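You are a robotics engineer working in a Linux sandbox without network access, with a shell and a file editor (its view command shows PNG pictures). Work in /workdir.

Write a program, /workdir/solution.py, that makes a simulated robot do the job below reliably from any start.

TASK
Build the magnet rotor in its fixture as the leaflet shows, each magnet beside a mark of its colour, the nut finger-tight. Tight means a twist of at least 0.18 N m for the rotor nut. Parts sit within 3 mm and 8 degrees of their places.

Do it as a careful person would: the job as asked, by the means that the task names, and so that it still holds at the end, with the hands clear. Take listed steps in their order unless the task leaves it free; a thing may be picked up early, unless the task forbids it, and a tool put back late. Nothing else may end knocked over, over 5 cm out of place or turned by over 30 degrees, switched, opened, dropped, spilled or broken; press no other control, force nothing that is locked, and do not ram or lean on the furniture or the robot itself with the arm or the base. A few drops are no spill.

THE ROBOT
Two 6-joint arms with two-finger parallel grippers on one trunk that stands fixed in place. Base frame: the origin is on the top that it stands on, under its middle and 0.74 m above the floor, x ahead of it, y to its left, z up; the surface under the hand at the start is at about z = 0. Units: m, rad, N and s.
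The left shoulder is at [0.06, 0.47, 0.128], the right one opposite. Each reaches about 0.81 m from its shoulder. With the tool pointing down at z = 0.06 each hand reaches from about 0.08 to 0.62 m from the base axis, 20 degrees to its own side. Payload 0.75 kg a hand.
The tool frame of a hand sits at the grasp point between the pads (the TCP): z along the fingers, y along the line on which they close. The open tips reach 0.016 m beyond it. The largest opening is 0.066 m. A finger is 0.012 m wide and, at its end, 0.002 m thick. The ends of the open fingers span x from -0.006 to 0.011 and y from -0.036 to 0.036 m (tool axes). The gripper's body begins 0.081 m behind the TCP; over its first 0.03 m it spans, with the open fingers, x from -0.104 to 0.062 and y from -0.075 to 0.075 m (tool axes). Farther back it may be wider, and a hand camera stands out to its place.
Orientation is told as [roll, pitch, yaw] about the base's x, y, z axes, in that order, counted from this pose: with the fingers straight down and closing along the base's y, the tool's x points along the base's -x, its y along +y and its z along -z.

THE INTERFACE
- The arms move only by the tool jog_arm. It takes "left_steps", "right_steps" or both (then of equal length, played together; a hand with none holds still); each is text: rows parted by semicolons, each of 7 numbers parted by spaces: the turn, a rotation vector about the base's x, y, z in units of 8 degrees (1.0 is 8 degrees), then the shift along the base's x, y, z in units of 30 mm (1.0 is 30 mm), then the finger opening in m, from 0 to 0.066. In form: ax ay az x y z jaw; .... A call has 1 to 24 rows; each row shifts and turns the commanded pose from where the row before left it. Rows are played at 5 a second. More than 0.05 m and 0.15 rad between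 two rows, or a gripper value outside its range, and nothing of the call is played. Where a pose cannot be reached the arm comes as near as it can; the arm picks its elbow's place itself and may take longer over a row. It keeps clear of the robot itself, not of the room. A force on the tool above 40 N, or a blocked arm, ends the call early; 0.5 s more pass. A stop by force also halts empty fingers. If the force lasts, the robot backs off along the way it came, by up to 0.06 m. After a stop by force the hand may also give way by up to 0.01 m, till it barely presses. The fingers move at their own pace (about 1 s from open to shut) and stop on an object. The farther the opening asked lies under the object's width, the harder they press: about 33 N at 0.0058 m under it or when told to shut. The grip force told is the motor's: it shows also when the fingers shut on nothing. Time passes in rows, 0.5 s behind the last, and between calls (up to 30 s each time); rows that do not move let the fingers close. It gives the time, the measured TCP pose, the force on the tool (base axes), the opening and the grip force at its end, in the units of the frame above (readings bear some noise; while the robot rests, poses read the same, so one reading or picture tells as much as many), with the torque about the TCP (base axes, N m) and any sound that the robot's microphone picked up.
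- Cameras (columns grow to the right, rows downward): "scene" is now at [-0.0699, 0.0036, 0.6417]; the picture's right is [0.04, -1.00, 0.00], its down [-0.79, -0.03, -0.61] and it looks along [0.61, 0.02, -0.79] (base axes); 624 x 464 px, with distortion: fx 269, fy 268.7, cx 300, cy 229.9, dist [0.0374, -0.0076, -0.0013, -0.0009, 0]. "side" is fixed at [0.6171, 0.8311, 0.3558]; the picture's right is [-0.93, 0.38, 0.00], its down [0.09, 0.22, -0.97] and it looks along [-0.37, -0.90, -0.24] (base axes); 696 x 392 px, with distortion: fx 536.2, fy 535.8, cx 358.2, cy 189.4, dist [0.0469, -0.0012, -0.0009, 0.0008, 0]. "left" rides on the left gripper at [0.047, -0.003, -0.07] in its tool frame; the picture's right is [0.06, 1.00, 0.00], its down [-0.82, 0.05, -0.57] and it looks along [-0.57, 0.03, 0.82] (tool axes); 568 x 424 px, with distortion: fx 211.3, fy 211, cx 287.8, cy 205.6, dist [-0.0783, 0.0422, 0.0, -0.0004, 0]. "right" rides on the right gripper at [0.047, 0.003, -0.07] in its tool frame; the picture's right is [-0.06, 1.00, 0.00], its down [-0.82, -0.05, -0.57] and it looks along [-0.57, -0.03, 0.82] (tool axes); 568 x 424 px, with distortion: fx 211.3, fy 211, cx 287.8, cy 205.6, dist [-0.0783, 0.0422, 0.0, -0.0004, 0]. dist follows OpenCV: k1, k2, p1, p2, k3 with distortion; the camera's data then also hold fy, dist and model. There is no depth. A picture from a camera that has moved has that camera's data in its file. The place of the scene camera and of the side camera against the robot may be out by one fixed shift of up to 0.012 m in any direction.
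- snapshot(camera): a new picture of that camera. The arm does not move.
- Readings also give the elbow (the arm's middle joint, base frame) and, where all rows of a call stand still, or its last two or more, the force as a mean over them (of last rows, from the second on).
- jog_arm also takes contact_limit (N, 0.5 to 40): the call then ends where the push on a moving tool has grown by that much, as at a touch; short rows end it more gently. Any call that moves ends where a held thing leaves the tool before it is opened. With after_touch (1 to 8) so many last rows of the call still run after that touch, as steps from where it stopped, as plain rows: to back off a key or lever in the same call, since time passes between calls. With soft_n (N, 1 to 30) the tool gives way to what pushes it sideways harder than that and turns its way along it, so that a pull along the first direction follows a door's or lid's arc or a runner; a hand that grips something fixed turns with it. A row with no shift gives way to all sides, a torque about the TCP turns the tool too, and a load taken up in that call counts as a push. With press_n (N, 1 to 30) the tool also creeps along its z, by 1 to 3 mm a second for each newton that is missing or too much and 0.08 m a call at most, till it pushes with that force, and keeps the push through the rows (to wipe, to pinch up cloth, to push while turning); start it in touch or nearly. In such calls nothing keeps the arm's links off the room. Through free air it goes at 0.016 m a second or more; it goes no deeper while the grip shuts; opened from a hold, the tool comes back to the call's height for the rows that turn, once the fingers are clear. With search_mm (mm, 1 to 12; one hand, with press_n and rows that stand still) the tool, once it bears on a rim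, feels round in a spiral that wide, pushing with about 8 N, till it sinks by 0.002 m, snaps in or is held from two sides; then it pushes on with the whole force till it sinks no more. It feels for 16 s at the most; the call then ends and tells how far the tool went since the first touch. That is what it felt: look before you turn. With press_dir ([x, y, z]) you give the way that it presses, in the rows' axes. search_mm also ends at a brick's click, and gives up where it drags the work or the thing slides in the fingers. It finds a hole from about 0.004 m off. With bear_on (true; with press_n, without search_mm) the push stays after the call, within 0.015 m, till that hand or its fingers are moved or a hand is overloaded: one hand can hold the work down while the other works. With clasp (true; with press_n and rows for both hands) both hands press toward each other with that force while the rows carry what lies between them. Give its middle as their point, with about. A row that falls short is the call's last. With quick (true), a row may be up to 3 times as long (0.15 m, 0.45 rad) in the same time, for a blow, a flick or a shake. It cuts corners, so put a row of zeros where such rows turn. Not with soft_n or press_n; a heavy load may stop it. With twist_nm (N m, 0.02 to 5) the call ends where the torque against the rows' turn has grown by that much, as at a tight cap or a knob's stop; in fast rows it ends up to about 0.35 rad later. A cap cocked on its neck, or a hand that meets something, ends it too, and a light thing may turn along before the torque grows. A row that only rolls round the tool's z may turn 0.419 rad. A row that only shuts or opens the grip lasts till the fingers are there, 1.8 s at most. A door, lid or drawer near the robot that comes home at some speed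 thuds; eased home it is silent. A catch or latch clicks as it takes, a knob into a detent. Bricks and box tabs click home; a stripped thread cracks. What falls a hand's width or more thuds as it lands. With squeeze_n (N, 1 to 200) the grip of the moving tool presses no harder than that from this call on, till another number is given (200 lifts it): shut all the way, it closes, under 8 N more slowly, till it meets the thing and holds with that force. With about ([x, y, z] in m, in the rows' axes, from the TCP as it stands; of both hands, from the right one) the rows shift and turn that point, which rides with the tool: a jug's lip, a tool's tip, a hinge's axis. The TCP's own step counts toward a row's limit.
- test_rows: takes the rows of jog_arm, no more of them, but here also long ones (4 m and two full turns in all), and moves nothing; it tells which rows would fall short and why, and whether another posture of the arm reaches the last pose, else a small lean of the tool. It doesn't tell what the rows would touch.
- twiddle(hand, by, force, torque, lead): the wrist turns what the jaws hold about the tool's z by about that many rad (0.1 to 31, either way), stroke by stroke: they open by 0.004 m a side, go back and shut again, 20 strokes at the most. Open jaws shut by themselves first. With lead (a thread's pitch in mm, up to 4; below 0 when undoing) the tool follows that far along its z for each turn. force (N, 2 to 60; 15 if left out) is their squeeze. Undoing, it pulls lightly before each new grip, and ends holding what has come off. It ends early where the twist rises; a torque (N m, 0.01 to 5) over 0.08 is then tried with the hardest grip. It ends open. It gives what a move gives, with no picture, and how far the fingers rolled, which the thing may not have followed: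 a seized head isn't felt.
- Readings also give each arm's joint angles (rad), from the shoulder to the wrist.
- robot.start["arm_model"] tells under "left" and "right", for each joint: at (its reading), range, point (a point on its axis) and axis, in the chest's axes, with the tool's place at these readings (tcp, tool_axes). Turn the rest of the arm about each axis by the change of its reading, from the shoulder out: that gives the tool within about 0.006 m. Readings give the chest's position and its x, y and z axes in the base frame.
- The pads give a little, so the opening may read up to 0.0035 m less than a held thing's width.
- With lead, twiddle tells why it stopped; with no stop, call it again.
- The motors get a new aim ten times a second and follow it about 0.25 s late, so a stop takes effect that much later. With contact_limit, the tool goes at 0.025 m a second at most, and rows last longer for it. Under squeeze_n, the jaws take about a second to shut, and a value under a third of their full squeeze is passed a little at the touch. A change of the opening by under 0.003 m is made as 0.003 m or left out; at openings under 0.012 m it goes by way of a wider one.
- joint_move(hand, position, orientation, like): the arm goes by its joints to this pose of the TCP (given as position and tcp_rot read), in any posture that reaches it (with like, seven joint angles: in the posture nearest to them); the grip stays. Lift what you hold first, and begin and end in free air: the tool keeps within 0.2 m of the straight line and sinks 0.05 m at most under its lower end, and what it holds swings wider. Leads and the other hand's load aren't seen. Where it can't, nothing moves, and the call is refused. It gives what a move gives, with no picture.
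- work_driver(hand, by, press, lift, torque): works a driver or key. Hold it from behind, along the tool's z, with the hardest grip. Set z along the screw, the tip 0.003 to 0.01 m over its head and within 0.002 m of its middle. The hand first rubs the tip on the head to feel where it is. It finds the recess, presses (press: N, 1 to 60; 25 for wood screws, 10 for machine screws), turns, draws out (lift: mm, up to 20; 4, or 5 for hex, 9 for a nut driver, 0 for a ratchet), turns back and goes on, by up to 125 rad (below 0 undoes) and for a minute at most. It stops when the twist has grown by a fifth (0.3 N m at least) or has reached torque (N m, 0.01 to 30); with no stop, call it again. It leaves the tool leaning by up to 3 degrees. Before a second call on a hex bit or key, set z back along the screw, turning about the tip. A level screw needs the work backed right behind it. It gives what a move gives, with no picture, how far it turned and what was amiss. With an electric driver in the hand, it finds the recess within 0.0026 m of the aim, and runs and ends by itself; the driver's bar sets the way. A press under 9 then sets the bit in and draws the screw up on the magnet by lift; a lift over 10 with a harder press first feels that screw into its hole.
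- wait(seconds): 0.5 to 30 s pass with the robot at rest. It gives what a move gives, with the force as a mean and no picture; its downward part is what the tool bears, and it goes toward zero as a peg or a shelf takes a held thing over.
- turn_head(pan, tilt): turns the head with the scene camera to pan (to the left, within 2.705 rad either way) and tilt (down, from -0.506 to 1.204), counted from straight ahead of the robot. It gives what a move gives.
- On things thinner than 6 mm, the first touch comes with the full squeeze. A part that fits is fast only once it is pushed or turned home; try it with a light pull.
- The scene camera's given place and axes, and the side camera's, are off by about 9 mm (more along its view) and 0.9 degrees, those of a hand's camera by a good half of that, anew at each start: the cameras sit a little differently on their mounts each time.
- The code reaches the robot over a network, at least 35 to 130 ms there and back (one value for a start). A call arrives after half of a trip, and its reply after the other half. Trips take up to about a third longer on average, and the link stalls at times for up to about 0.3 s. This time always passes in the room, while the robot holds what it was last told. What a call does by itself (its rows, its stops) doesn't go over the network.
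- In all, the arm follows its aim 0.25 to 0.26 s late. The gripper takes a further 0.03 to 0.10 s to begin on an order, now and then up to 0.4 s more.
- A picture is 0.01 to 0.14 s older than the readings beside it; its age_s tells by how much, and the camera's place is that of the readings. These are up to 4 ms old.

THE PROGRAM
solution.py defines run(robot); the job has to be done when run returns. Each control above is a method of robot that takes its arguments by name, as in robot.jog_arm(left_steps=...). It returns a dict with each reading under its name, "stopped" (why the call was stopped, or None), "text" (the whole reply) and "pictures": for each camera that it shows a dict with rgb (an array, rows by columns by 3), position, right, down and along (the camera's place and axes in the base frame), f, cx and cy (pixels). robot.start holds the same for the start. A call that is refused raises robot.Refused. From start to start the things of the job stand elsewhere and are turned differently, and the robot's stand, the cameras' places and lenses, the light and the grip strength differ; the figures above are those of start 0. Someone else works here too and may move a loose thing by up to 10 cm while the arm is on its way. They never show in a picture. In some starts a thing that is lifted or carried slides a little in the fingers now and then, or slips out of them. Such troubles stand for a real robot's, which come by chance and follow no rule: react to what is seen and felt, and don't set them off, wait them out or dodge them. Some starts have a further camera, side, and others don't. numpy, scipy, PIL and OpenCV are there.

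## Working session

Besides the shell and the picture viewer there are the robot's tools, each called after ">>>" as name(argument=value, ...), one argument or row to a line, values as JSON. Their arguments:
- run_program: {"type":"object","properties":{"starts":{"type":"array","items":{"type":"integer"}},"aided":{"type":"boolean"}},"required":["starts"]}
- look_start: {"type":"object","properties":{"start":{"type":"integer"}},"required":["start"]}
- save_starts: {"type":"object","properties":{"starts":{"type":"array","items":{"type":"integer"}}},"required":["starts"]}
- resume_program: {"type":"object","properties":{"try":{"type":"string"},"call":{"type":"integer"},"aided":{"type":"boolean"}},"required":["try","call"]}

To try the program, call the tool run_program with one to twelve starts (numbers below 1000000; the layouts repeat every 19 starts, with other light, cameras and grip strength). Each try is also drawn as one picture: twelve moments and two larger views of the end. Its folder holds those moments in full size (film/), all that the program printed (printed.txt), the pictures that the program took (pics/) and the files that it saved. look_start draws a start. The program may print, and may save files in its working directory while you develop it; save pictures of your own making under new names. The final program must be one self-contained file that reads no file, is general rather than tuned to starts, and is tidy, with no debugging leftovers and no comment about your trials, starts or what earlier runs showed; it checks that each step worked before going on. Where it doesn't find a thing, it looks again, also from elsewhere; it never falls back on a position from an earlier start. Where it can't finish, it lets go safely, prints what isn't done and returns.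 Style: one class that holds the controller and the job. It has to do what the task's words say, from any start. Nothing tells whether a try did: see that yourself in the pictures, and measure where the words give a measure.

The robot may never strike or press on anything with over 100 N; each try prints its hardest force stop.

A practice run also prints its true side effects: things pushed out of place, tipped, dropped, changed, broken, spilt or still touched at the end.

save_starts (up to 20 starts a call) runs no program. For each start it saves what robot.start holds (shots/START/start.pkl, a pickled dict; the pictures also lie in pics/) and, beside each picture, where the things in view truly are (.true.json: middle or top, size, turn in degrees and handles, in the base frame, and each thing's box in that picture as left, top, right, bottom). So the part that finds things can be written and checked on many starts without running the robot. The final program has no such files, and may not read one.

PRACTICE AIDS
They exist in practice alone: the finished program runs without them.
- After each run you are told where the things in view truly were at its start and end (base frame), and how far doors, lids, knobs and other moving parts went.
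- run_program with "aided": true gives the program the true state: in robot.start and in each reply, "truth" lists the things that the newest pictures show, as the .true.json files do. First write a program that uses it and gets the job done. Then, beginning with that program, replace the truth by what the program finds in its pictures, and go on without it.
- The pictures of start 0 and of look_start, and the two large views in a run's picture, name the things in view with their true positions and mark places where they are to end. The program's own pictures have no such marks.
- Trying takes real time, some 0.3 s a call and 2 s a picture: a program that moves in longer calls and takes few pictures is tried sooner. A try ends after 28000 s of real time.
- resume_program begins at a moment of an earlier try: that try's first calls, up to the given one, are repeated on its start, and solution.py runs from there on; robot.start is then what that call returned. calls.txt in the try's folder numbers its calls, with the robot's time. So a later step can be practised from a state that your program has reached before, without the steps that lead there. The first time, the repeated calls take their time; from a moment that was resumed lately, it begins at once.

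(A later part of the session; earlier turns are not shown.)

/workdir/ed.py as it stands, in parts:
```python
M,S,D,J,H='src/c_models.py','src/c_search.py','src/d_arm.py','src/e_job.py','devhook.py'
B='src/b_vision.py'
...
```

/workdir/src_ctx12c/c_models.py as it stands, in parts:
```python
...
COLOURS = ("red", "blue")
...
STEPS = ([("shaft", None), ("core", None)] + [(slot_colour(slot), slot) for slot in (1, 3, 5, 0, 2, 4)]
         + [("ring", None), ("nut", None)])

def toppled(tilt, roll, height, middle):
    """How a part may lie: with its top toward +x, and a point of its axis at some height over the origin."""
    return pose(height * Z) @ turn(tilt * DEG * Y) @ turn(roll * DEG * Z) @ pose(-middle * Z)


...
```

```bash
cd /workdir && sed -n 1501,2000p solution.py
```

```text
        for tool in tools:
            self.glide(arm, pose(where[:3, 3] + 0.095 * Z, tool[:3, :3]))
            seen = self.sight(arm, shaft_edges, pose(where[:3, 3]), 10, level=where[2, 3], doubts=PARTS["shaft"].doubts)
            if seen is None:
                raise Trouble("the shaft is no longer where it was")
            where = pose(seen[:3, 3])
            sightings.append((self.view, where @ swing(Z, seen[:3, 2])))
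        angle, shown = key_turn(sightings)
        return where @ turn(angle * Z), shown

    def sight_part(self, arm, name, guess, level):
        """The pose of a part that stands on the table near a guess, turned as the part is, or None."""
        span = 40
        if name in COLOURS:
            view = self.look(arm)
            fits = [locate(view, PARTS[name].edges, guess @ turn(angle * Z), span) for angle in np.radians(range(0, 180, 20))]
            guess, span = fits[np.argmax([quality + 0.1 * (index == 0) for index, (_, quality) in enumerate(fits)])][0], 4
        if name == "core":
            view = self.look(arm)
            guess = slide(view, core_rims, guess, span)
            guess, span = fit(view, core_rims, guess, [0.015] * 3 + [0.03, 0.03, 1e-4], (6, 4, 2))[0], 4
            guess = guess @ turn(best_turn([(view, guess)], core_edges, 120 * DEG)[0] * Z)
        seen = self.sight_standing(arm, name, guess, span, level)
        if seen is not None and name == "core":
            seen = max((seen @ turn(third * 120 * DEG * Z) for third in range(3)),
                       key=lambda frame: support(self.view, frame, keyway_edges))
        return seen

    def sight_standing(self, arm, name, guess, span, level):
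        """A loose part's pose near a guess, or None. At a known level it is made upright and moved along the line
        of sight to that level."""
        item, magnet = PARTS[name], name in COLOURS
        model = partial(item.edges, covered=POCKET) if magnet and level else item.edges
        least = 0.58 if name == "shaft" else 0.5  # a lying shaft shows much of a standing one's outline
        seen = self.sight(arm, model, guess, span, level=None if magnet else level, least=least, doubts=item.doubts)
        if seen is None or (magnet and not shows_magnet(self.view, seen, name)):
            return None
        if name == "nut":
            seen = seen @ turn(hexagon_turn(self.view, seen) * Z)
        if level is None:
            return seen
        top = apply(seen, (COLLAR_TOP if name == "shaft" else item.height) * Z)
        ray, rise = top - self.view.pose[:3, 3], top[2] - seen[2, 3]
        if name not in ("core", "shaft"):
            top = top + ray * (level + rise - top[2]) / ray[2]
        return pose(top - rise * Z) @ turn(heading((guess if name in ("shaft", "ring") else seen)[:3, 0]) * Z)

    def level_under(self, arm, name, where):
        """The height at which a loose part stands, or None where a fall may have left it propped on something."""
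        room = self.clearance(arm, at_height(where, 0.003)[None, :3, 3], (name,)) - PARTS[name].radius
        return None if self.mishaps and room < 0.012 and name in ("core", "ring", "nut") else 0.0

    def pick_loose(self, name, slot):
        """Takes a part from the table, or only stands it up. Returns the arm if that can mount the part."""
        for _ in range(3):
            place, yaw = self.places[name], self.yaws.get(name, 0.0)
            arm, held, _ = self.plan_pick(name, pose(place) @ turn(yaw * Z), slot, self.arms)
            self.take_turn(arm)
            guess = pose(place + self.shift(arm)) @ turn(yaw * Z)
            arm.jaw, level = OPEN, self.level_under(arm, name, guess)
            self.wrong.append((name, self.places.pop(name)))  # until it shows there
            self.travel(arm, self.vantage(arm, guess @ inverse(held)))
            where, fallen = self.sight_part(arm, name, guess, level), None
            if name in COLOURS or (name in FALLS and where is None and self.mishaps):
                fallen = find_fallen(self.view, name, guess[:3, 3])
            if where is None and name == "nut" and self.mishaps:
                self.tip_nut(arm, guess[:3, 3])
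            if where is None and fallen is None:
                raise Trouble(f"the {name} is not where it seemed to be")
            self.wrong.pop()
            if fallen is not None:
                self.rescue(arm, name, fallen, slot)
                return None
            self.remember(arm, name, where)
            if norm(self.places[name] - place) < 0.025 and (slot is None or abs(wrap(self.yaws[name] - yaw, np.pi)) < 0.3):
                break
        where, sure = self.find_key(arm, where) if name == "shaft" else (where, True)
        _, held, direct = self.plan_pick(name, pose(-self.shift(arm)) @ where, slot, [arm])
        inverted = name == "core" and self.mishaps and not shows_marks(self.view, where)
        tipping = self.plan_grips(arm, name, where, [FALLS[name].lean]) if inverted else []
        held = tipping[0][2] if tipping else held
        del self.places[name]
        where = self.close_in(arm, name, where, held, level)
        if where is None:
            raise Trouble(f"the {name} is no longer where it was")
        self.grasp(arm, name, where, held)
        self.lift(arm)
        if tipping:  # it is laid on its side, and stood up from there
            arm.held = end_for_end(name, arm.held)
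        return arm if direct and sure and not inverted else None

    def pick_magnet(self, colour, slot):
        """Takes the next magnet of a colour from the tray. Returns the arm if that can mount the magnet."""
        pockets = self.pockets[colour]
        arm, held, direct = self.plan_pick(colour, pose(self.places["tray"] + pockets[0]), slot, self.arms, ("tray",))
        self.take_turn(arm)
        tray = pose(self.places["tray"] + self.shift(arm))
        arm.jaw = OPEN
        self.travel(arm, self.vantage(arm, tray @ pose(pockets[0]) @ inverse(held)))
        tray = self.sight(arm, tray_edges, tray, 30, doubts=(0.002, 0.7 * DEG))
        if tray is None:
            raise Trouble("the magnet tray does not show")
        self.places["tray"] = tray[:3, 3] * [1, 1, 0] - self.shift(arm)
        where = self.close_in(arm, colour, at_height(upright(tray) @ pose(pockets[0]), TRAY_TOP), held, TRAY_TOP)
        if where is not None:
            self.grasp(arm, colour, where, held)
            self.lift(arm)
            self.rise(arm, CARRY + 0.045)  # from lower down it might drop back in
        pockets.pop(0)
        if where is None:
            raise Trouble(f"a pocket for the {colour} magnets is empty")
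        return arm if direct else None

    def rescue(self, arm, name, where, slot):
        """Stands a fallen part up again. Where it lies badly for that, it is first laid down elsewhere."""
        either_end = name != "shaft"
        for _ in range(4):
            plan = self.plan_rescue(arm, name, [where] + [end_for_end(name, where)] * either_end)
            if plan is None:
                break
            raising, where, grip = plan
            held = fallen_grip(name, where, *grip)
            arm.jaw = min(grip_width(name, held) + 0.012, OPEN)
            self.travel(arm, self.hover(arm, where @ inverse(held)))
            for above in (0.06, 0.04):
                self.settle(arm, pose(above * Z) @ where, held, pace=0.02)
                self.view = self.look(arm)
                where, quality = refind_fallen(self.view, name, where)
                if quality < 0.4:
                    raise Trouble(f"the fallen {name} is no longer where it was")
                held = fallen_grip(name, where, *grip)
            if name == "core" and raising and not shows_marks(self.view, where):
                where, either_end = end_for_end(name, where), False
                continue
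            if name in COLOURS:  # the fingers may meet the table sooner than the picture says
                self.sink(arm, where, held, 0.012, 0.004)
                where = pose(self.sink(arm, where, held)[2] * Z) @ where
            self.grasp(arm, name, where, held)
            self.lift(arm)
            if name in COLOURS and raising:  # one that has toppled again is set down at another slant
                arm.held = arm.held @ turn(3 * DEG * wrap(self.raisings, 3) * X)
                self.raisings += 1
            where = self.put_down(arm, slot)
            if raising:
                return
        self.wrong.append((name, where[:3, 3] * [1, 1, 0] - self.shift(arm)))
        raise Trouble(f"the fallen {name} cannot be stood up")

    def tip_nut(self, arm, near):
        """Something small near a place may be the nut standing on a flat. The fingers take it, tell by its width
        which way it faces, tip it past its balance and draw back."""
        item = PARTS["nut"]
        view = hide(self.view, *(block_points(*block) + self.shift(arm) for block in self.blocks(["nut"])))
        for place, _ in peaks(oddity(view, item.radius, self.leaflet) * (norm(CELLS - near) < 0.025), 1, 0.4):
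            where, middle = pose(place + 0.005 * Z), pose(place + item.width / 2 * Z)
            grips = [held for _, room, held in self.plan_grips(arm, "nut", where, LEANS) if room > 0.002][:5]
            if not grips:
                return
            held, arm.jaw = grips[self.mishaps % len(grips)], approach_opening(item.width)
            self.travel(arm, self.hover(arm, where @ inverse(held)))
            self.settle(arm, pose(0.03 * Z) @ where, held, pace=0.02)
            if self.sink(arm, where, held, step=0.004)[2] < 0.004:
                self.grip(arm, 0.0)
            if not 0.008 < arm.width < 0.032:
                return
            self.wrong.pop()
            tool, opening = self.tool(arm), arm.width + 0.008
            axis = np.cross(tool[:3, 1], Z) if arm.width < 1.5 * NUT_HEIGHT else tool[:3, 1]
            for height, yaw, angle in product((0.007, 0.03), (0.0, 0.7, -0.7, 1.4, -1.4), (0.75, -0.75)):
                way = [pose(height * Z) @ middle @ turn(share * yaw * Z) @ turn(share * angle * axis) @ inverse(middle) @ tool
                       for share in (0.0, 0.5, 1.0)]
                back = way[-1] @ pose(-0.04 * Z)
                if self.room(arm, [back] + way, opening, ("nut",)) > 0.002:
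                    for frame in way:
                        self.glide(arm, frame, pace=0.003)
                    self.grip(arm, opening)
                    self.glide(arm, back, pace=0.005)
                    break
            raise Trouble("the nut stood on a flat")

    def remember(self, arm, name, where):
        self.places[name], self.yaws[name] = where[:3, 3] * [1, 1, 0] - self.shift(arm), heading(where[:3, 0])

    def close_in(self, arm, name, where, held, level):
        """Brings the open fingers just over a standing part by sight. Returns its pose, or None if it is gone."""
        item = PARTS[name]
        above = 0.004 if name == "shaft" else item.height - item.tips + 0.006
        if name != "shaft":
            self.travel(arm, self.hover(arm, where @ inverse(held)))
        arm.jaw = approach_opening(item.width)
        self.settle(arm, pose((above + 0.01) * Z) @ where, held, pace=0.02)
        where = self.sight_standing(arm, name, where, 10, level)
        if where is None:
            return None
        self.glide(arm, pose(above * Z) @ where @ inverse(held), pace=0.003)
        return self.sight_standing(arm, name, where, 10, level)

    def grasp(self, arm, name, where, held):
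        """Sinks the open fingers around a part and shuts them on it."""
        self.sink(arm, where, held, 0.008, 0.004)
        if self.sink(arm, where, held)[2] < 0.004:
            self.grip(arm, 0.0)
        if not -0.004 < arm.width - grip_width(name, held) < 0.005 or arm.width < 0.002:
            raise Trouble(f"the fingers did not close on the {name}")
        arm.load, arm.source, arm.held = name, where, inverse(self.tool(arm)) @ where
        arm.held[1, 3] = held[1, 3]

    def lift(self, arm):
        self.glide(arm, pose(0.025 * Z) @ self.tool(arm), pace=0.005)
        self.check_load(arm, True)

    def check_load(self, arm, fresh=False):
        """Checks that the part is still held, and sees how it sits in the fingers now."""
        name, item = arm.load, PARTS[arm.load]
        view, tool = self.look(arm), self.tool(arm)
        if arm.width < max(grip_width(name, arm.held) - 0.005, 0.002):
            arm.load = None
            raise Trouble(f"the {name} has slipped out of the fingers")
        if arm.held[2, 2] > -0.8:  # taken lying
            return
        before = tool @ arm.held
        if name in COLOURS:
            doubt = np.array([0.001, 0.0004, 0.002, 0.01, 0.05, 0.01])
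            seen, quality = slid_magnet(view, before, name)
            seen, outline = fit(view, item.edges, seen, doubt, (2, 1.5))
            change = np.abs(gap(np.eye(4), inverse(before) @ seen))
            slight = not fresh and (change < [0.0007, 0.0005, 0.0022, 0.04, 0.05, 0.04]).all()
            if slight or outline < fit(view, item.edges, before, 0.2 * doubt, (2, 1.5))[1] - 0.2:
                seen = before
        else:
            seen, quality = slid_part(view, tool, arm.held, name)
        if quality < 0.5:
            return
        if name == "shaft":
            angle, shown = key_turn([(view, seen)])
            seen = seen @ turn(angle * Z * (shown and abs(wrap(angle)) > 9 * DEG))
        arm.held = inverse(tool) @ seen

    def let_go(self, arm):
        tool = self.tool(arm)
        self.ease(arm)
        self.grip(arm, release_opening(arm.width))
        arm.load = None
        self.glide(arm, pose(0.012 * Z) @ tool, pace=0.004, free=False)
        self.glide(arm, at_height(tool, self.highest(arm, tool, max(HOVER, tool[2, 3] + 0.012))), pace=0.015)

    def put_down(self, arm, slot):
        """Sets the held part down on a free spot. Returns its pose there."""
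        where = self.plan_spot(arm, slot)
        self.travel(arm, pose(CARRY * Z) @ where @ inverse(arm.held))
        self.check_load(arm)
        self.settle(arm, pose(0.02 * Z) @ where, arm.held, 0.003, 0.015)
        self.check_load(arm)
        self.glide(arm, pose(0.009 * Z) @ where @ inverse(arm.held), pace=0.003)
        self.sink(arm, where, arm.held, -0.018, gain=0.2)
        where = at_height(self.tool(arm) @ arm.held, where[2, 3])
        self.remember(arm, arm.load, upright(where))
        self.let_go(arm)
        self.post = None
        return where

    def sight_seat(self, arm, name, slot):
        if slot is None:
            return self.sight_fixture(arm) @ pose(PARTS[name].seat * Z)
        return self.sight_core(arm) @ in_slot(slot)

    def sight_core(self, arm):
        """The mounted core's pose."""
        level = PARTS["core"].seat
        cover = self.load_solids(arm) + [apply(self.fixture_pose(arm), drum(0.0085, 0.098, 0.13))]
        for span in (20, 45):
            seen = self.sight(arm, partial(core_edges, filled=self.slots), self.fixture_pose(arm) @ pose(level * Z),
                              span, cover, level, known=ON_AXIS)
            if seen is not None:
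                return seen
        raise Trouble("the core does not show on the shaft")

    def mount(self, arm, slot):
        """Carries the held part to the rotor and fits it."""
        name, item = arm.load, PARTS[arm.load]
        rough = self.seat_of(arm, name, slot)
        plan = self.plan_mounting(arm, name, arm.held, rough)
        if plan is None:
            raise Trouble(f"the {name} cannot be mounted as it is held")
        way_round, seat = inverse(rough) @ plan[1], plan[1]
        self.travel(arm, at_height(seat, self.carry_height(name)) @ inverse(arm.held))
        self.post = arm, seat @ inverse(arm.held)
        if name == "shaft":
            self.check_load(arm)
        for attempt in range(8):
            self.settle(arm, pose((item.mouth + 0.013) * Z) @ seat, arm.held)
            for last in (False, True):
                self.check_load(arm)
                seat = self.sight_seat(arm, name, slot) @ way_round
                if not last:
                    self.glide(arm, pose((item.mouth + 0.008) * Z) @ seat @ inverse(arm.held), pace=0.003)
            miss = self.sink(arm, seat, arm.held, item.mouth + 0.002)
            if norm(miss[:2]) > item.aim * (1 + 0.15 * attempt):
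                continue
            rolls = np.radians([6, 12, 18] if len(item.turns) == 1 else [3])
            miss = self.sink(arm, seat, arm.held, max(item.mouth - 0.006, item.stop), rolls=rolls)
            if miss[2] < item.mouth - 0.004:
                miss = self.sink(arm, seat, arm.held, item.stop, 0.004, 0.2, 8.0, rolls)
            if miss[2] < item.enough:
                return
            self.glide(arm, pose((item.mouth + 0.013 - miss[2]) * Z) @ self.tool(arm), pace=0.005, free=False)
        raise Trouble(f"the {name} does not go in")

    def roll_range(self, arm):
        """How far back and how far on the hand can turn where it is, as clockwise angles of its last joint."""
        ends = []
        for step in (-0.1, 0.1):
            joints = arm.joints + arm.errors[:6]
            while True:
                following = joints + step * arm.chain.sense * LAST_JOINT
                points = apply(forward(arm.chain, following)[0], hand_points(0.04))
                if abs(following[5]) > 2.85 or self.clearance(arm, points, PARTS) < 0.012:
                    break
                joints = following
            ends.append(arm.chain.sense * (joints[5] - arm.errors[5]))
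        return ends

    def tighten(self, arm):
        """Runs the nut down in strokes, each with a new grip on its flats, until it takes the twist."""
        item, flat = PARTS["nut"], 60 * DEG
        held = inverse(tool_pose((0.0035 + TIPS) * Z, 0.0))
        first, last = self.roll_range(arm)
        arm.load, heights = None, []
        while len(heights) < 8 or heights[-1] < heights[-7] - 0.001:
            self.ease(arm)
            self.grip(arm, approach_opening(item.width))
            self.roll(arm, -flat * np.floor((arm.chain.sense * arm.joints[5] - first) / flat + 0.1))
            seen, height = self.sight_fitted(arm, "nut", None)
            if seen is None:
                raise Trouble("the nut does not show on the shaft")
            heights.append(height)
            askew, seated = wrap(gap(seen, self.tool(arm) @ held)[5], flat), height < HOME
            if seated and abs(askew) > 7 * DEG:
                self.roll(arm, askew)
            nut = pose(seen[:3, 3]) @ turn(heading((self.tool(arm) @ held)[:3, 0]) * Z)
            for _ in range(8):
                miss = gap(self.tool(arm) @ held, nut)[:3]
                if norm(miss * [1, 1, 0.6]) < 0.001:
                    break
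                self.nudge(arm, held, np.r_[np.clip(0.6 * miss, -0.002, 0.002), 0, 0, 0])
            self.grip(arm, 0.0)
            if arm.width > item.width - 0.004:
                met = not self.roll(arm, last - arm.chain.sense * arm.joints[5], twist_nm=0.2)
                if met and seated and self.twist_nut(arm) > TIGHT:
                    self.tight = True
                    self.centre_rotor(arm)
                    return
        raise Trouble("the nut does not run down")

    def twist_nut(self, arm):
        """Twists the nut hard, but not so hard that it forces the fingers apart. Returns a twist read twice."""
        width, twists = arm.width, [0.0, 0.0]
        while len(twists) < 20 and twists[-1] < 1.5 * TIGHT and arm.width < width + 0.0005:
            self.roll(arm, 0.02)
            twists.append(arm.twist)
        return sorted(twists)[-2]

    def centre_rotor(self, arm):
        """Tightening has turned the rotor to the end of its key's play. This takes it back to the middle."""
        start = arm.joints[5]
        for _ in range(16):
            if abs(arm.joints[5] - start) > KEY_PLAY or arm.twist < -0.15:
                return
            self.roll(arm, -0.015)

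    # ------------------------------------------------------------ checking

    def sight_fitted(self, arm, name, slot):
        """The pose of a part on the rotor and its height over its seat, both None where it does not show there."""
        if slot is None:
            rotor = self.sight_fixture(arm, spared=[name])
            seen = fit_on_shaft(self.view, rotor, name)
            return seen, None if seen is None else (inverse(rotor) @ seen)[2, 3] - PARTS[name].seat
        seat = self.sight_core(arm) @ in_slot(slot)
        height = magnet_height(self.view, seat, name)
        return None if height is None else seat @ pose(height * Z), height

    def inspect(self, name, slot):
        """Looks for a part from where a hand last brought it over the rotor, then from either side of that."""
        arm, tool = self.post
        self.take_turn(arm)
        self.grip(arm, OPEN)
        for aside in (0.0, 0.7, -0.7):
            spot = self.hover(arm, tool @ turn(aside * Z))
            if aside and self.room(arm, [spot], OPEN) < 0.005:
                continue
            if norm(gap(self.tool(arm), spot) * [1, 1, 1, 0, 0, 0.1]) > 0.025:
                self.travel(arm, spot)
            seen, height = self.sight_fitted(arm, name, slot)
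            if seen is not None:
                return seen, height
        return None, None

    def regrip(self, name, where):
        """Takes hold again of a part that sits on the rotor."""
        arm, item = self.post[0], PARTS[name]
        held = min((inverse(grip_pose(item, yaw, 0.0)) for yaw in item.grips),
                   key=lambda grip: norm(gap(self.post[1], where @ inverse(grip))[3:]))
        self.grip(arm, release_opening(item.width))
        self.settle(arm, pose(0.025 * Z) @ upright(where), held)
        self.misled = True  # until the fingers bear the sighting out
        self.grasp(arm, name, upright(where), held)
        self.misled = False
        return arm

    # ------------------------------------------------------------ the job

    def fetch(self, name, slot):
        """Gets a part into a hand that can mount it, by way of the table if need be."""
        for _ in range(4):
            if slot is None or (name not in self.places and (self.mishaps or not self.pockets[name])):
                self.survey(name)
            arm = self.pick_loose(name, slot) if name in self.places else self.pick_magnet(name, slot)
            if arm:
                return arm
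            for arm in self.arms:
                if arm.load:
                    self.put_down(arm, slot)
        raise Trouble(f"the {name} cannot be held so that it can be mounted")

    def free_hands(self, slot):
        """Lifts the hands clear, and stands a part that is still held on the table."""
        for arm in self.arms:
            if not arm.jaw and not arm.load:
                self.let_go(arm)
            cornered = arm.adrift and len(arm.barred) > 1 and norm(gap(*arm.barred[-2:])[:3]) < 0.05
            if cornered and not arm.load and self.tool(arm)[2, 3] > 0.12:  # it gets away from the body by its joints
                arm.aim = solve(arm.chain, parking(arm.chain))
            elif self.tool(arm)[2, 3] < HOVER - 0.015 or arm.load or arm.adrift:
                self.rise(arm, HOVER + 0.025, 0.008, free=False)
            if arm.adrift:
                self.renew_aim(arm)
            if arm.load:
                self.put_down(arm, slot)

    def advance(self, name, slot):
        """Does what a part needs next, from wherever it is now. Returns True once it is seen to be home."""
        self.free_hands(slot)
        seen, height = self.inspect(name, slot) if self.post and not self.misled else (None, None)
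        self.misled = False
        if seen is None:
            arm = self.fetch(name, slot)
            self.mount(arm, slot)
        elif height < (HOME if slot is None else 0.008) and (self.tight or name != "nut"):
            self.mounted.append(name)
            self.slots += [slot] * (slot is not None)
            self.post, self.mishaps, self.raisings = None, 0, 0
            return True
        else:
            arm = self.regrip(name, seen)
            if name != "nut":
                raise Trouble(f"the {name} did not go home")
        if name == "nut":
            self.tighten(arm)
        self.let_go(arm)
        return False

    def get_ready(self):
        for arm in self.arms:
            self.park(arm)
            self.calibrate_camera(arm)
        self.find_station()
        return True

    def withdraw(self):
        self.free_hands(None)
        for arm in self.arms:
            self.park(arm)
        return True

    def persist(self, tries, action, *arguments):
        """Repeats an action until it reports success. Returns whether it did."""
        for _ in range(tries):
            try:
                if action(*arguments):
                    return True
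            except (Trouble, self.robot.Refused) as trouble:
                print(f"Trouble: {trouble}")
                self.mishaps += 1
        return False

    def build(self):
        if self.persist(3, self.get_ready):
            for name, slot in STEPS:
                if not self.persist(16, self.advance, name, slot):
                    break
        if not self.persist(4, self.withdraw):
            print("Not done: drawing the hands back.")
        left = [name + " magnet" * (name in COLOURS) for name, _ in STEPS[len(self.mounted):]]
        print(f"Not done: fitting the {', '.join(left)}." if left else "The rotor is built and its nut is tight.")


def run(robot):
    RotorBuilder(robot).build()
```

```bash
cd /workdir && ls src && grep -n '{name}\|{wanted}' src/*.py && cat build.py && tail -3 src/c_*.py | cat -A | tail -5
```

```text
a_geom.py
b_vision.py
c_models.py
c_search.py
d_arm.py
e_job.py
src/e_job.py:89:        raise Trouble(f"the {wanted} is not in sight")
src/e_job.py:282:            raise Trouble(f"the {name} is out of reach")
src/e_job.py:410:                raise Trouble(f"the {name} is not where it seemed to be")
src/e_job.py:426:            raise Trouble(f"the {name} is no longer where it was")
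src/e_job.py:471:                    raise Trouble(f"the fallen {name} is no longer where it was")
src/e_job.py:488:        raise Trouble(f"the fallen {name} cannot be stood up")
src/e_job.py:545:            raise Trouble(f"the fingers did not close on the {name}")
src/e_job.py:559:            raise Trouble(f"the {name} has slipped out of the fingers")
src/e_job.py:625:            raise Trouble(f"the {name} cannot be mounted as it is held")
src/e_job.py:648:        raise Trouble(f"the {name} does not go in")
src/e_job.py:765:        raise Trouble(f"the {name} cannot be held so that it can be mounted")
src/e_job.py:798:                raise Trouble(f"the {name} did not go home")
import glob,sys,pickle,base64
# usage: build.py [devfile[,devfile2] [rundir stateindex]]  -> solution.py
s=''.join(open(f).read() for f in sorted(glob.glob('/workdir/src/[a-z]_*.py')))
if len(sys.argv)>1: s+='\n\n'+open('/workdir/devhook.py').read()+'\n'+'\n'.join(open(f).read() for f in sys.argv[1].split(','))
if len(sys.argv)>2:
    call,step,blob=pickle.load(open(f'/workdir/runs/{sys.argv[2]}/states.pkl','rb'))[int(sys.argv[3])]
    import zlib,t68,numpy as np
    st,leaf=pickle.loads(zlib.decompress(blob)); blob=zlib.compress(pickle.dumps((st,t68.fresh_leaflet(sys.argv[2],leaf).astype(np.float16))))
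    s+=f'\nSTATE={base64.b64encode(blob).decode()!r}\n'; print('call',call,step)
open('/workdir/solution.py','w').write(s.rstrip()+'\n')tail: option used in invalid context -- 3
```

```bash
cd /workdir && python - <<'E'
import re
f='src/e_job.py'; s=open(f).read()
s=s.replace('{wanted}','{called(wanted)}').replace('{name}','{called(name)}')
a='left = [name + " magnet" * (name in COLOURS) for name, _ in STEPS[len(self.mounted):]]'
assert a in s
s=s.replace(a,'left = [called(name) for name, _ in STEPS[len(self.mounted):]]')
open(f,'w').write(s)
f='src/c_models.py'; s=open(f).read()
a='def toppled(tilt, roll, height, middle):'
assert a in s
s=s.replace(a,'def called(name):\n    return name + " magnet" * (name in COLOURS)\n\n\n'+a)
open(f,'w').write(s)
f='src/c_search.py'; s=open(f).read()
open(f,'w').write(s.rstrip('\n')+'\n\n\n')
E
python build.py && python lint.py | tail -3 && python -c "
import ast,sys
s=open('solution.py').read(); ast.parse(s)
import solution
print(solution.called('red'), '|', solution.called('nut'))
print(max(len(l) for l in s.splitlines()))
"; diff -r src src_ctx12c; grep -n -B4 "arm kinematics" solution.py; cp -r src src_final1; cp solution.py solution_final1.py
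```

```text
unused local angle in tip_nut
unused globals ['magnet_edges', 'run']
unknown attrs set() unused {'__init__', 'build'}
red magnet | nut
129
diff -r src/c_models.py src_ctx12c/c_models.py
381,384d380
< def called(name):
<     return name + " magnet" * (name in COLOURS)
< 
< 
diff -r src/c_search.py src_ctx12c/c_search.py
107,108d106
< 
< 
diff -r src/e_job.py src_ctx12c/e_job.py
89c89
<         raise Trouble(f"the {called(wanted)} is not in sight")
---
>         raise Trouble(f"the {wanted} is not in sight")
282c282
<             raise Trouble(f"the {called(name)} is out of reach")
---
>             raise Trouble(f"the {name} is out of reach")
410c410
<                 raise Trouble(f"the {called(name)} is not where it seemed to be")
---
>                 raise Trouble(f"the {name} is not where it seemed to be")
426c426
<             raise Trouble(f"the {called(name)} is no longer where it was")
---
>             raise Trouble(f"the {name} is no longer where it was")
471c471
<                     raise Trouble(f"the fallen {called(name)} is no longer where it was")
---
>                     raise Trouble(f"the fallen {name} is no longer where it was")
488c488
<         raise Trouble(f"the fallen {called(name)} cannot be stood up")
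---
>         raise Trouble(f"the fallen {name} cannot be stood up")
545c545
<             raise Trouble(f"the fingers did not close on the {called(name)}")
---
>             raise Trouble(f"the fingers did not close on the {name}")
559c559
<             raise Trouble(f"the {called(name)} has slipped out of the fingers")
---
>             raise Trouble(f"the {name} has slipped out of the fingers")
625c625
<             raise Trouble(f"the {called(name)} cannot be mounted as it is held")
---
>             raise Trouble(f"the {name} cannot be mounted as it is held")
648c648
<         raise Trouble(f"the {called(name)} does not go in")
---
>         raise Trouble(f"the {name} does not go in")
765c765
<         raise Trouble(f"the {called(name)} cannot be held so that it can be mounted")
---
>         raise Trouble(f"the {name} cannot be held so that it can be mounted")
798c798
<                 raise Trouble(f"the {called(name)} did not go home")
---
>                 raise Trouble(f"the {name} did not go home")
835c835
<         left = [called(name) for name, _ in STEPS[len(self.mounted):]]
---
>         left = [name + " magnet" * (name in COLOURS) for name, _ in STEPS[len(self.mounted):]]
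889-        scores[norm(CELLS - places[-1][0]) < 0.03] = 0
890-    return places
891-
892-
893:# ---------------------------------------------------------------- arm kinematics
```

>>> run_program(
  starts=[1000,1001,1002,1003,1004,1005,1006,1007,1008,1009,1010,1011],
  aided=false,
)

```text
start 1000: the program ran to its end; ended at 1613 s after 1146 calls; force stops 0; side effects: none; picture: runs/071_start1000/film.png
truly, at the start (base frame, m): collared shaft middle [0.401, 0.202, 0.06], turned 57.0 degrees; rotor core middle [0.111, 0.323, 0.02], turned -139.0 degrees; red magnet middle [0.249, -0.116, 0.026], turned -90.0 degrees; blue magnet middle [0.301, -0.116, 0.026], turned -90.0 degrees; red magnet middle [0.249, -0.16, 0.026], turned -90.0 degrees; blue magnet middle [0.301, -0.16, 0.026], turned -90.0 degrees; red magnet middle [0.249, -0.204, 0.026], turned -90.0 degrees; blue magnet middle [0.301, -0.204, 0.026], turned -90.0 degrees; balance ring middle [0.13, 0.154, 0.005], turned 129.0 degrees; rotor nut middle [0.409, 0.023, 0.006], turned -75.0 degrees; leaflet middle [0.587, 0.118, 0.133], turned -97.0 degrees
truly, at the end (base frame, m): collared shaft middle [0.31, 0.05, 0.07], turned -90.0 degrees; rotor core middle [0.31, 0.049, 0.078], turned -90.0 degrees; red magnet middle [0.32, 0.068, 0.078], turned -120.0 degrees; blue magnet middle [0.331, 0.05, 0.078], turned -180.0 degrees; red magnet middle [0.289, 0.049, 0.078], turned -180.0 degrees; blue magnet middle [0.299, 0.067, 0.078], turned -60.0 degrees; red magnet middle [0.321, 0.031, 0.078], turned -60.0 degrees; blue magnet middle [0.299, 0.031, 0.078], turned -120.0 degrees; balance ring middle [0.31, 0.05, 0.103], turned 157.0 degrees; rotor nut middle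 [0.31, 0.05, 0.112], turned -141.0 degrees
Trouble: the right arm was stopped: stopped in row 6 (right hand): the held thing left the tool; the commanded pose is now the measured one
The rotor is built and its nut is tight.

start 1001: the program ran to its end; ended at 908 s after 690 calls; force stops 0; side effects: none; picture: runs/071_start1001/film.png
truly, at the start (base frame, m): collared shaft middle [0.124, -0.077, 0.06], turned 140.0 degrees; rotor core middle [0.16, 0.09, 0.02], turned 33.0 degrees; red magnet middle [0.149, -0.166, 0.026], turned -90.0 degrees; blue magnet middle [0.201, -0.166, 0.026], turned -90.0 degrees; red magnet middle [0.149, -0.21, 0.026], turned -90.0 degrees; blue magnet middle [0.201, -0.21, 0.026], turned -90.0 degrees; red magnet middle [0.149, -0.254, 0.026], turned -90.0 degrees; blue magnet middle [0.201, -0.254, 0.026], turned -90.0 degrees; balance ring middle [0.251, 0.236, 0.005], turned -158.0 degrees; rotor nut middle [0.25, -0.12, 0.006], turned 9.0 degrees; leaflet middle [0.5, -0.051, 0.133], turned -83.0 degrees
truly, at the end (base frame, m): collared shaft middle [0.21, 0.0, 0.07], turned -90.0 degrees; rotor core middle [0.21, -0.001, 0.078], turned -90.0 degrees; red magnet middle [0.22, 0.018, 0.078], turned 60.0 degrees; blue magnet middle [0.231, 0.0, 0.078], turned 0.0 degrees; red magnet middle [0.189, -0.001, 0.078], turned 0.0 degrees; blue magnet middle [0.199, 0.018, 0.078], turned -60.0 degrees; red magnet middle [0.22, -0.019, 0.078], turned -60.0 degrees; blue magnet middle [0.2, -0.019, 0.078], turned 60.0 degrees; balance ring middle [0.21, -0.001, 0.103], turned -133.0 degrees; rotor nut middle [0.21, 0.0, 0.113], turned 58.0 degrees
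The rotor is built and its nut is tight.

start 1002: the program ran to its end; ended at 2016 s after 1318 calls; force stops 0; side effects: none; picture: runs/071_start1002/film.png
truly, at the start (base frame, m): collared shaft middle [0.344, 0.337, 0.06], turned 136.0 degrees; rotor core middle [0.177, 0.276, 0.02], turned 164.0 degrees; red magnet middle [0.199, -0.066, 0.026], turned -90.0 degrees; blue magnet middle [0.251, -0.066, 0.026], turned -90.0 degrees; red magnet middle [0.199, -0.11, 0.026], turned -90.0 degrees; blue magnet middle [0.251, -0.11, 0.026], turned -90.0 degrees; red magnet middle [0.199, -0.154, 0.026], turned -90.0 degrees; blue magnet middle [0.251, -0.154, 0.026], turned -90.0 degrees; balance ring middle [0.348, 0.12, 0.005], turned -126.0 degrees; rotor nut middle [0.348, 0.0, 0.006], turned 177.0 degrees; leaflet middle [0.6, 0.104, 0.133], turned -85.0 degrees
truly, at the end (base frame, m): collared shaft middle [0.26, 0.1, 0.07], turned -91.0 degrees; rotor core middle [0.261, 0.1, 0.078], turned -90.0 degrees; red magnet middle [0.271, 0.118, 0.078], turned 60.0 degrees; blue magnet middle [0.282, 0.1, 0.078], turned 180.0 degrees; red magnet middle [0.271, 0.081, 0.078], turned 121.0 degrees; blue magnet middle [0.25, 0.118, 0.078], turned 120.0 degrees; red magnet middle [0.239, 0.1, 0.078], turned 180.0 degrees; blue magnet middle [0.25, 0.081, 0.078], turned -120.0 degrees; balance ring middle [0.26, 0.099, 0.103], turned -168.0 degrees; rotor nut middle [0.26, 0.1, 0.112], turned 155.0 degrees
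Trouble: the left arm was stopped: stopped in row 5 (left hand): the held thing left the tool; the commanded pose is now the measured one
Trouble: the left arm was stopped: stopped in row 6 (left hand): the held thing left the tool; the commanded pose is now the measured one
Trouble: the red magnet is no longer where it was
Trouble: the left arm was stopped: stopped in row 6 (left hand): the held thing left the tool; the commanded pose is now the measured one
Trouble: the right arm was stopped: stopped in row 6 (right hand): the held thing left the tool; the commanded pose is now the measured one
The rotor is built and its nut is tight.

start 1003: the program ran to its end; ended at 1097 s after 852 calls; force stops 0; side effects: none; picture: runs/071_start1003/film.png
truly, at the start (base frame, m): collared shaft middle [0.155, 0.312, 0.06], turned -47.0 degrees; rotor core middle [0.241, 0.138, 0.02], turned -38.0 degrees; red magnet middle [0.049, -0.116, 0.026], turned -90.0 degrees; blue magnet middle [0.101, -0.116, 0.026], turned -90.0 degrees; red magnet middle [0.049, -0.16, 0.026], turned -90.0 degrees; blue magnet middle [0.101, -0.16, 0.026], turned -90.0 degrees; red magnet middle [0.049, -0.204, 0.026], turned -90.0 degrees; blue magnet middle [0.101, -0.204, 0.026], turned -90.0 degrees; balance ring middle [0.263, 0.343, 0.005], turned -169.0 degrees; rotor nut middle [0.175, 0.032, 0.006], turned -121.0 degrees; leaflet middle [0.439, 0.072, 0.133], turned -99.0 degrees
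truly, at the end (base frame, m): collared shaft middle [0.11, 0.05, 0.07], turned -92.0 degrees; rotor core middle [0.11, 0.05, 0.078], turned -92.0 degrees; red magnet middle [0.121, 0.067, 0.078], turned 58.0 degrees; blue magnet middle [0.131, 0.049, 0.078], turned -2.0 degrees; red magnet middle [0.089, 0.05, 0.078], turned 178.0 degrees; blue magnet middle [0.101, 0.068, 0.078], turned -62.0 degrees; red magnet middle [0.12, 0.031, 0.078], turned 118.0 degrees; blue magnet middle [0.099, 0.032, 0.078], turned 58.0 degrees; balance ring middle [0.11, 0.049, 0.103], turned 130.0 degrees; rotor nut middle [0.11, 0.05, 0.113], turned -104.0 degrees; leaflet middle [0.439, 0.072, 0.133], turned -99.0 degrees
The rotor is built and its nut is tight.

start 1004: the program ran to its end; ended at 1047 s after 795 calls; force stops 0; side effects: none; picture: runs/071_start1004/film.png
truly, at the start (base frame, m): collared shaft middle [0.17, 0.04, 0.06], turned 102.0 degrees; rotor core middle [0.364, 0.017, 0.02], turned -31.0 degrees; red magnet middle [0.199, -0.266, 0.026], turned -90.0 degrees; blue magnet middle [0.251, -0.266, 0.026], turned -90.0 degrees; red magnet middle [0.199, -0.31, 0.026], turned -90.0 degrees; blue magnet middle [0.251, -0.31, 0.026], turned -90.0 degrees; red magnet middle [0.199, -0.354, 0.026], turned -90.0 degrees; blue magnet middle [0.251, -0.354, 0.026], turned -90.0 degrees; balance ring middle [0.318, 0.17, 0.005], turned -35.0 degrees; rotor nut middle [0.265, -0.227, 0.006], turned -27.0 degrees
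truly, at the end (base frame, m): collared shaft middle [0.26, -0.1, 0.07], turned -91.0 degrees; rotor core middle [0.26, -0.1, 0.078], turned -91.0 degrees; red magnet middle [0.271, -0.082, 0.078], turned 59.0 degrees; blue magnet middle [0.281, -0.101, 0.078], turned -1.0 degrees; red magnet middle [0.239, -0.1, 0.078], turned -1.0 degrees; blue magnet middle [0.25, -0.082, 0.078], turned -61.0 degrees; red magnet middle [0.271, -0.119, 0.078], turned -61.0 degrees; blue magnet middle [0.25, -0.118, 0.078], turned 58.0 degrees; balance ring middle [0.26, -0.1, 0.103], turned -16.0 degrees; rotor nut middle [0.26, -0.1, 0.113], turned 156.0 degrees
The rotor is built and its nut is tight.

start 1005: the program ran to its end; ended at 1011 s after 758 calls; force stops 0; side effects: none; picture: runs/071_start1005/film.png
truly, at the start (base frame, m): collared shaft middle [0.232, 0.233, 0.06], turned 118.0 degrees; rotor core middle [0.134, 0.32, 0.02], turned -144.0 degrees; red magnet middle [0.099, -0.216, 0.026], turned -90.0 degrees; blue magnet middle [0.151, -0.216, 0.026], turned -90.0 degrees; red magnet middle [0.099, -0.26, 0.026], turned -90.0 degrees; blue magnet middle [0.151, -0.26, 0.026], turned -90.0 degrees; red magnet middle [0.099, -0.304, 0.026], turned -90.0 degrees; blue magnet middle [0.151, -0.304, 0.026], turned -90.0 degrees; balance ring middle [0.071, 0.125, 0.005], turned 120.0 degrees; rotor nut middle [0.211, -0.309, 0.006], turned 39.0 degrees; leaflet middle [0.403, -0.105, 0.133], turned -79.0 degrees
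truly, at the end (base frame, m): collared shaft middle [0.16, -0.05, 0.07], turned -90.0 degrees; rotor core middle [0.16, -0.05, 0.078], turned -91.0 degrees; balance ring middle [0.16, -0.05, 0.103], turned -89.0 degrees; rotor nut middle [0.16, -0.05, 0.113], turned 119.0 degrees; leaflet middle [0.403, -0.105, 0.133], turned -79.0 degrees
The rotor is built and its nut is tight.

start 1006: the program ran to its end; ended at 1146 s after 835 calls; force stops 0; side effects: none; picture: runs/071_start1006/film.png
truly, at the start (base frame, m): collared shaft middle [0.157, -0.073, 0.06], turned -120.0 degrees; rotor core middle [0.366, 0.09, 0.02], turned -171.0 degrees; red magnet middle [0.249, -0.166, 0.026], turned -90.0 degrees; blue magnet middle [0.301, -0.166, 0.026], turned -90.0 degrees; red magnet middle [0.249, -0.21, 0.026], turned -90.0 degrees; blue magnet middle [0.301, -0.21, 0.026], turned -90.0 degrees; red magnet middle [0.249, -0.254, 0.026], turned -90.0 degrees; blue magnet middle [0.301, -0.254, 0.026], turned -90.0 degrees; balance ring middle [0.142, 0.13, 0.005], turned -5.0 degrees; rotor nut middle [0.323, -0.083, 0.006], turned -165.0 degrees; leaflet middle [0.651, -0.119, 0.133], turned -91.0 degrees
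truly, at the end (base frame, m): collared shaft middle [0.31, 0.0, 0.07], turned -91.0 degrees; rotor core middle [0.31, -0.001, 0.078], turned -91.0 degrees; red magnet middle [0.321, 0.017, 0.078], turned -121.0 degrees; blue magnet middle [0.331, -0.001, 0.078], turned -1.0 degrees; red magnet middle [0.289, 0.0, 0.078], turned -1.0 degrees; blue magnet middle [0.3, 0.018, 0.078], turned -61.0 degrees; red magnet middle [0.32, -0.019, 0.078], turned -61.0 degrees; blue magnet middle [0.299, -0.019, 0.078], turned 58.0 degrees; balance ring middle [0.31, 0.0, 0.103], turned -129.0 degrees; rotor nut middle [0.31, 0.0, 0.113], turned 118.0 degrees
The rotor is built and its nut is tight.

start 1007: the program ran to its end; ended at 1248 s after 877 calls; force stops 0; side effects: none; picture: runs/071_start1007/film.png
truly, at the start (base frame, m): collared shaft middle [0.295, -0.2, 0.06], turned -121.0 degrees; rotor core middle [0.263, 0.075, 0.02], turned -37.0 degrees; red magnet middle [0.149, -0.266, 0.026], turned -90.0 degrees; blue magnet middle [0.201, -0.266, 0.026], turned -90.0 degrees; red magnet middle [0.149, -0.31, 0.026], turned -90.0 degrees; blue magnet middle [0.201, -0.31, 0.026], turned -90.0 degrees; red magnet middle [0.149, -0.354, 0.026], turned -90.0 degrees; blue magnet middle [0.201, -0.354, 0.026], turned -90.0 degrees; balance ring middle [0.292, 0.217, 0.005], turned 112.0 degrees; rotor nut middle [0.202, -0.195, 0.006], turned -6.0 degrees; leaflet middle [0.533, -0.206, 0.133], turned -105.0 degrees
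truly, at the end (base frame, m): collared shaft middle [0.21, -0.1, 0.07], turned -90.0 degrees; rotor core middle [0.21, -0.1, 0.078], turned -90.0 degrees; red magnet middle [0.221, -0.082, 0.078], turned 60.0 degrees; blue magnet middle [0.231, -0.1, 0.078], turned 0.0 degrees; red magnet middle [0.189, -0.1, 0.078], turned 0.0 degrees; blue magnet middle [0.2, -0.082, 0.078], turned -60.0 degrees; red magnet middle [0.221, -0.118, 0.078], turned 120.0 degrees; blue magnet middle [0.2, -0.118, 0.078], turned 60.0 degrees; balance ring middle [0.21, -0.1, 0.103], turned -168.0 degrees; rotor nut middle [0.21, -0.1, 0.113], turned 72.0 degrees; leaflet middle [0.533, -0.206, 0.133], turned -105.0 degrees
Trouble: the core is no longer where it was
Trouble: the right arm was stopped: it came too near the robot's body
Trouble: the right arm was stopped: it came too near the robot's body
Trouble: the right arm was stopped: it came too near the robot's body
Trouble: the right arm was stopped: it came too near the robot's body
Trouble: the right arm was stopped: it came too near the robot's body
The rotor is built and its nut is tight.

start 1008: the program ran to its end; ended at 933 s after 728 calls; force stops 0; side effects: none; picture: runs/071_start1008/film.png
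truly, at the start (base frame, m): collared shaft middle [0.179, 0.198, 0.066], turned -153.0 degrees; rotor core middle [-0.075, 0.245, 0.02], turned 172.0 degrees; red magnet middle [0.099, -0.116, 0.026], turned -90.0 degrees; blue magnet middle [0.151, -0.116, 0.026], turned -90.0 degrees; red magnet middle [0.099, -0.16, 0.026], turned -90.0 degrees; blue magnet middle [0.151, -0.16, 0.026], turned -90.0 degrees; red magnet middle [0.099, -0.204, 0.026], turned -90.0 degrees; blue magnet middle [0.151, -0.204, 0.026], turned -90.0 degrees; balance ring middle [0.29, 0.099, 0.005], turned -122.0 degrees; rotor nut middle [0.109, -0.056, 0.006], turned -108.0 degrees; leaflet middle [0.501, -0.052, 0.133], turned -99.0 degrees
truly, at the end (base frame, m): collared shaft middle [0.16, 0.05, 0.07], turned -90.0 degrees; rotor core middle [0.16, 0.05, 0.078], turned -90.0 degrees; red magnet middle [0.171, 0.068, 0.078], turned -120.0 degrees; blue magnet middle [0.181, 0.05, 0.078], turned 0.0 degrees; red magnet middle [0.139, 0.05, 0.078], turned 0.0 degrees; blue magnet middle [0.15, 0.068, 0.078], turned -60.0 degrees; red magnet middle [0.171, 0.032, 0.078], turned -60.0 degrees; blue magnet middle [0.15, 0.031, 0.078], turned 60.0 degrees; balance ring middle [0.16, 0.05, 0.103], turned -142.0 degrees; rotor nut middle [0.16, 0.05, 0.113], turned -62.0 degrees
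The rotor is built and its nut is tight.

start 1009: the program ran to its end; ended at 1024 s after 779 calls; force stops 0; side effects: none; picture: runs/071_start1009/film.png
truly, at the start (base frame, m): collared shaft middle [0.227, 0.152, 0.06], turned 60.0 degrees; rotor core middle [0.244, 0.243, 0.02], turned -19.0 degrees; red magnet middle [0.049, -0.166, 0.026], turned -90.0 degrees; blue magnet middle [0.101, -0.166, 0.026], turned -90.0 degrees; red magnet middle [0.049, -0.21, 0.026], turned -90.0 degrees; blue magnet middle [0.101, -0.21, 0.026], turned -90.0 degrees; red magnet middle [0.049, -0.254, 0.026], turned -90.0 degrees; blue magnet middle [0.101, -0.254, 0.026], turned -90.0 degrees; balance ring middle [0.252, -0.007, 0.005], turned -12.0 degrees; rotor nut middle [0.227, -0.234, 0.006], turned -161.0 degrees; leaflet middle [0.44, -0.059, 0.133], turned -82.0 degrees
truly, at the end (base frame, m): collared shaft middle [0.11, 0.0, 0.07], turned -91.0 degrees; rotor core middle [0.11, 0.0, 0.078], turned -91.0 degrees; red magnet middle [0.121, 0.018, 0.078], turned -120.0 degrees; blue magnet middle [0.131, -0.001, 0.078], turned 0.0 degrees; red magnet middle [0.09, 0.0, 0.078], turned -1.0 degrees; blue magnet middle [0.1, 0.018, 0.078], turned -60.0 degrees; red magnet middle [0.121, -0.019, 0.078], turned 120.0 degrees; blue magnet middle [0.1, -0.018, 0.078], turned -120.0 degrees; balance ring middle [0.11, 0.0, 0.103], turned -11.0 degrees; rotor nut middle [0.11, 0.0, 0.113], turned 118.0 degrees; leaflet middle [0.44, -0.059, 0.133], turned -82.0 degrees
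Trouble: the red magnet cannot be mounted as it is held
The rotor is built and its nut is tight.

start 1010: the program ran to its end; ended at 1387 s after 982 calls; force stops 0; side effects: none; picture: runs/071_start1010/film.png
truly, at the start (base frame, m): collared shaft middle [0.278, 0.014, 0.06], turned -176.0 degrees; rotor core middle [0.345, 0.145, 0.02], turned -2.0 degrees; red magnet middle [0.149, -0.066, 0.026], turned -90.0 degrees; blue magnet middle [0.201, -0.066, 0.026], turned -90.0 degrees; red magnet middle [0.149, -0.11, 0.026], turned -90.0 degrees; blue magnet middle [0.201, -0.11, 0.026], turned -90.0 degrees; red magnet middle [0.149, -0.154, 0.026], turned -90.0 degrees; blue magnet middle [0.201, -0.154, 0.026], turned -90.0 degrees; balance ring middle [0.324, 0.336, 0.005], turned 130.0 degrees; rotor nut middle [0.345, -0.031, 0.006], turned -144.0 degrees; leaflet middle [0.535, 0.112, 0.133], turned -95.0 degrees
truly, at the end (base frame, m): collared shaft middle [0.21, 0.1, 0.07], turned -90.0 degrees; rotor core middle [0.21, 0.1, 0.078], turned -90.0 degrees; red magnet middle [0.22, 0.118, 0.078], turned -119.0 degrees; blue magnet middle [0.231, 0.1, 0.078], turned -180.0 degrees; red magnet middle [0.189, 0.1, 0.078], turned -180.0 degrees; blue magnet middle [0.199, 0.118, 0.078], turned 121.0 degrees; red magnet middle [0.221, 0.082, 0.078], turned 120.0 degrees; blue magnet middle [0.199, 0.082, 0.078], turned -120.0 degrees; balance ring middle [0.21, 0.1, 0.103], turned 91.0 degrees; rotor nut middle [0.21, 0.1, 0.113], turned 156.0 degrees; leaflet middle [0.535, 0.112, 0.133], turned -95.0 degrees
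Trouble: the right arm was stopped: stopped in row 7 (right hand): the held thing left the tool; the commanded pose is now the measured one
The rotor is built and its nut is tight.

start 1011: the program ran to its end; ended at 1239 s after 922 calls; force stops 0; side effects: none; picture: runs/071_start1011/film.png
truly, at the start (base frame, m): collared shaft middle [0.433, 0.143, 0.06], turned -127.0 degrees; rotor core middle [0.31, 0.261, 0.02], turned 79.0 degrees; red magnet middle [0.249, -0.216, 0.026], turned -90.0 degrees; blue magnet middle [0.301, -0.216, 0.026], turned -90.0 degrees; red magnet middle [0.249, -0.26, 0.026], turned -90.0 degrees; blue magnet middle [0.301, -0.26, 0.026], turned -90.0 degrees; red magnet middle [0.249, -0.304, 0.026], turned -90.0 degrees; blue magnet middle [0.301, -0.304, 0.026], turned -90.0 degrees; balance ring middle [0.414, -0.017, 0.005], turned 2.0 degrees; rotor nut middle [0.378, -0.237, 0.006], turned -126.0 degrees; leaflet middle [0.608, 0.059, 0.133], turned -89.0 degrees
truly, at the end (base frame, m): collared shaft middle [0.31, -0.05, 0.07], turned -91.0 degrees; rotor core middle [0.31, -0.051, 0.078], turned -92.0 degrees; red magnet middle [0.321, -0.033, 0.078], turned 58.0 degrees; blue magnet middle [0.331, -0.051, 0.078], turned -2.0 degrees; red magnet middle [0.289, -0.05, 0.078], turned -2.0 degrees; blue magnet middle [0.3, -0.032, 0.078], turned -62.0 degrees; red magnet middle [0.32, -0.069, 0.078], turned -62.0 degrees; blue magnet middle [0.298, -0.068, 0.078], turned -122.0 degrees; balance ring middle [0.31, -0.051, 0.103], turned -21.0 degrees; rotor nut middle [0.31, -0.05, 0.113], turned -84.0 degrees
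Trouble: the right arm was stopped: stopped in row 5 (right hand): the held thing left the tool; the commanded pose is now the measured one
The rotor is built and its nut is tight.
```

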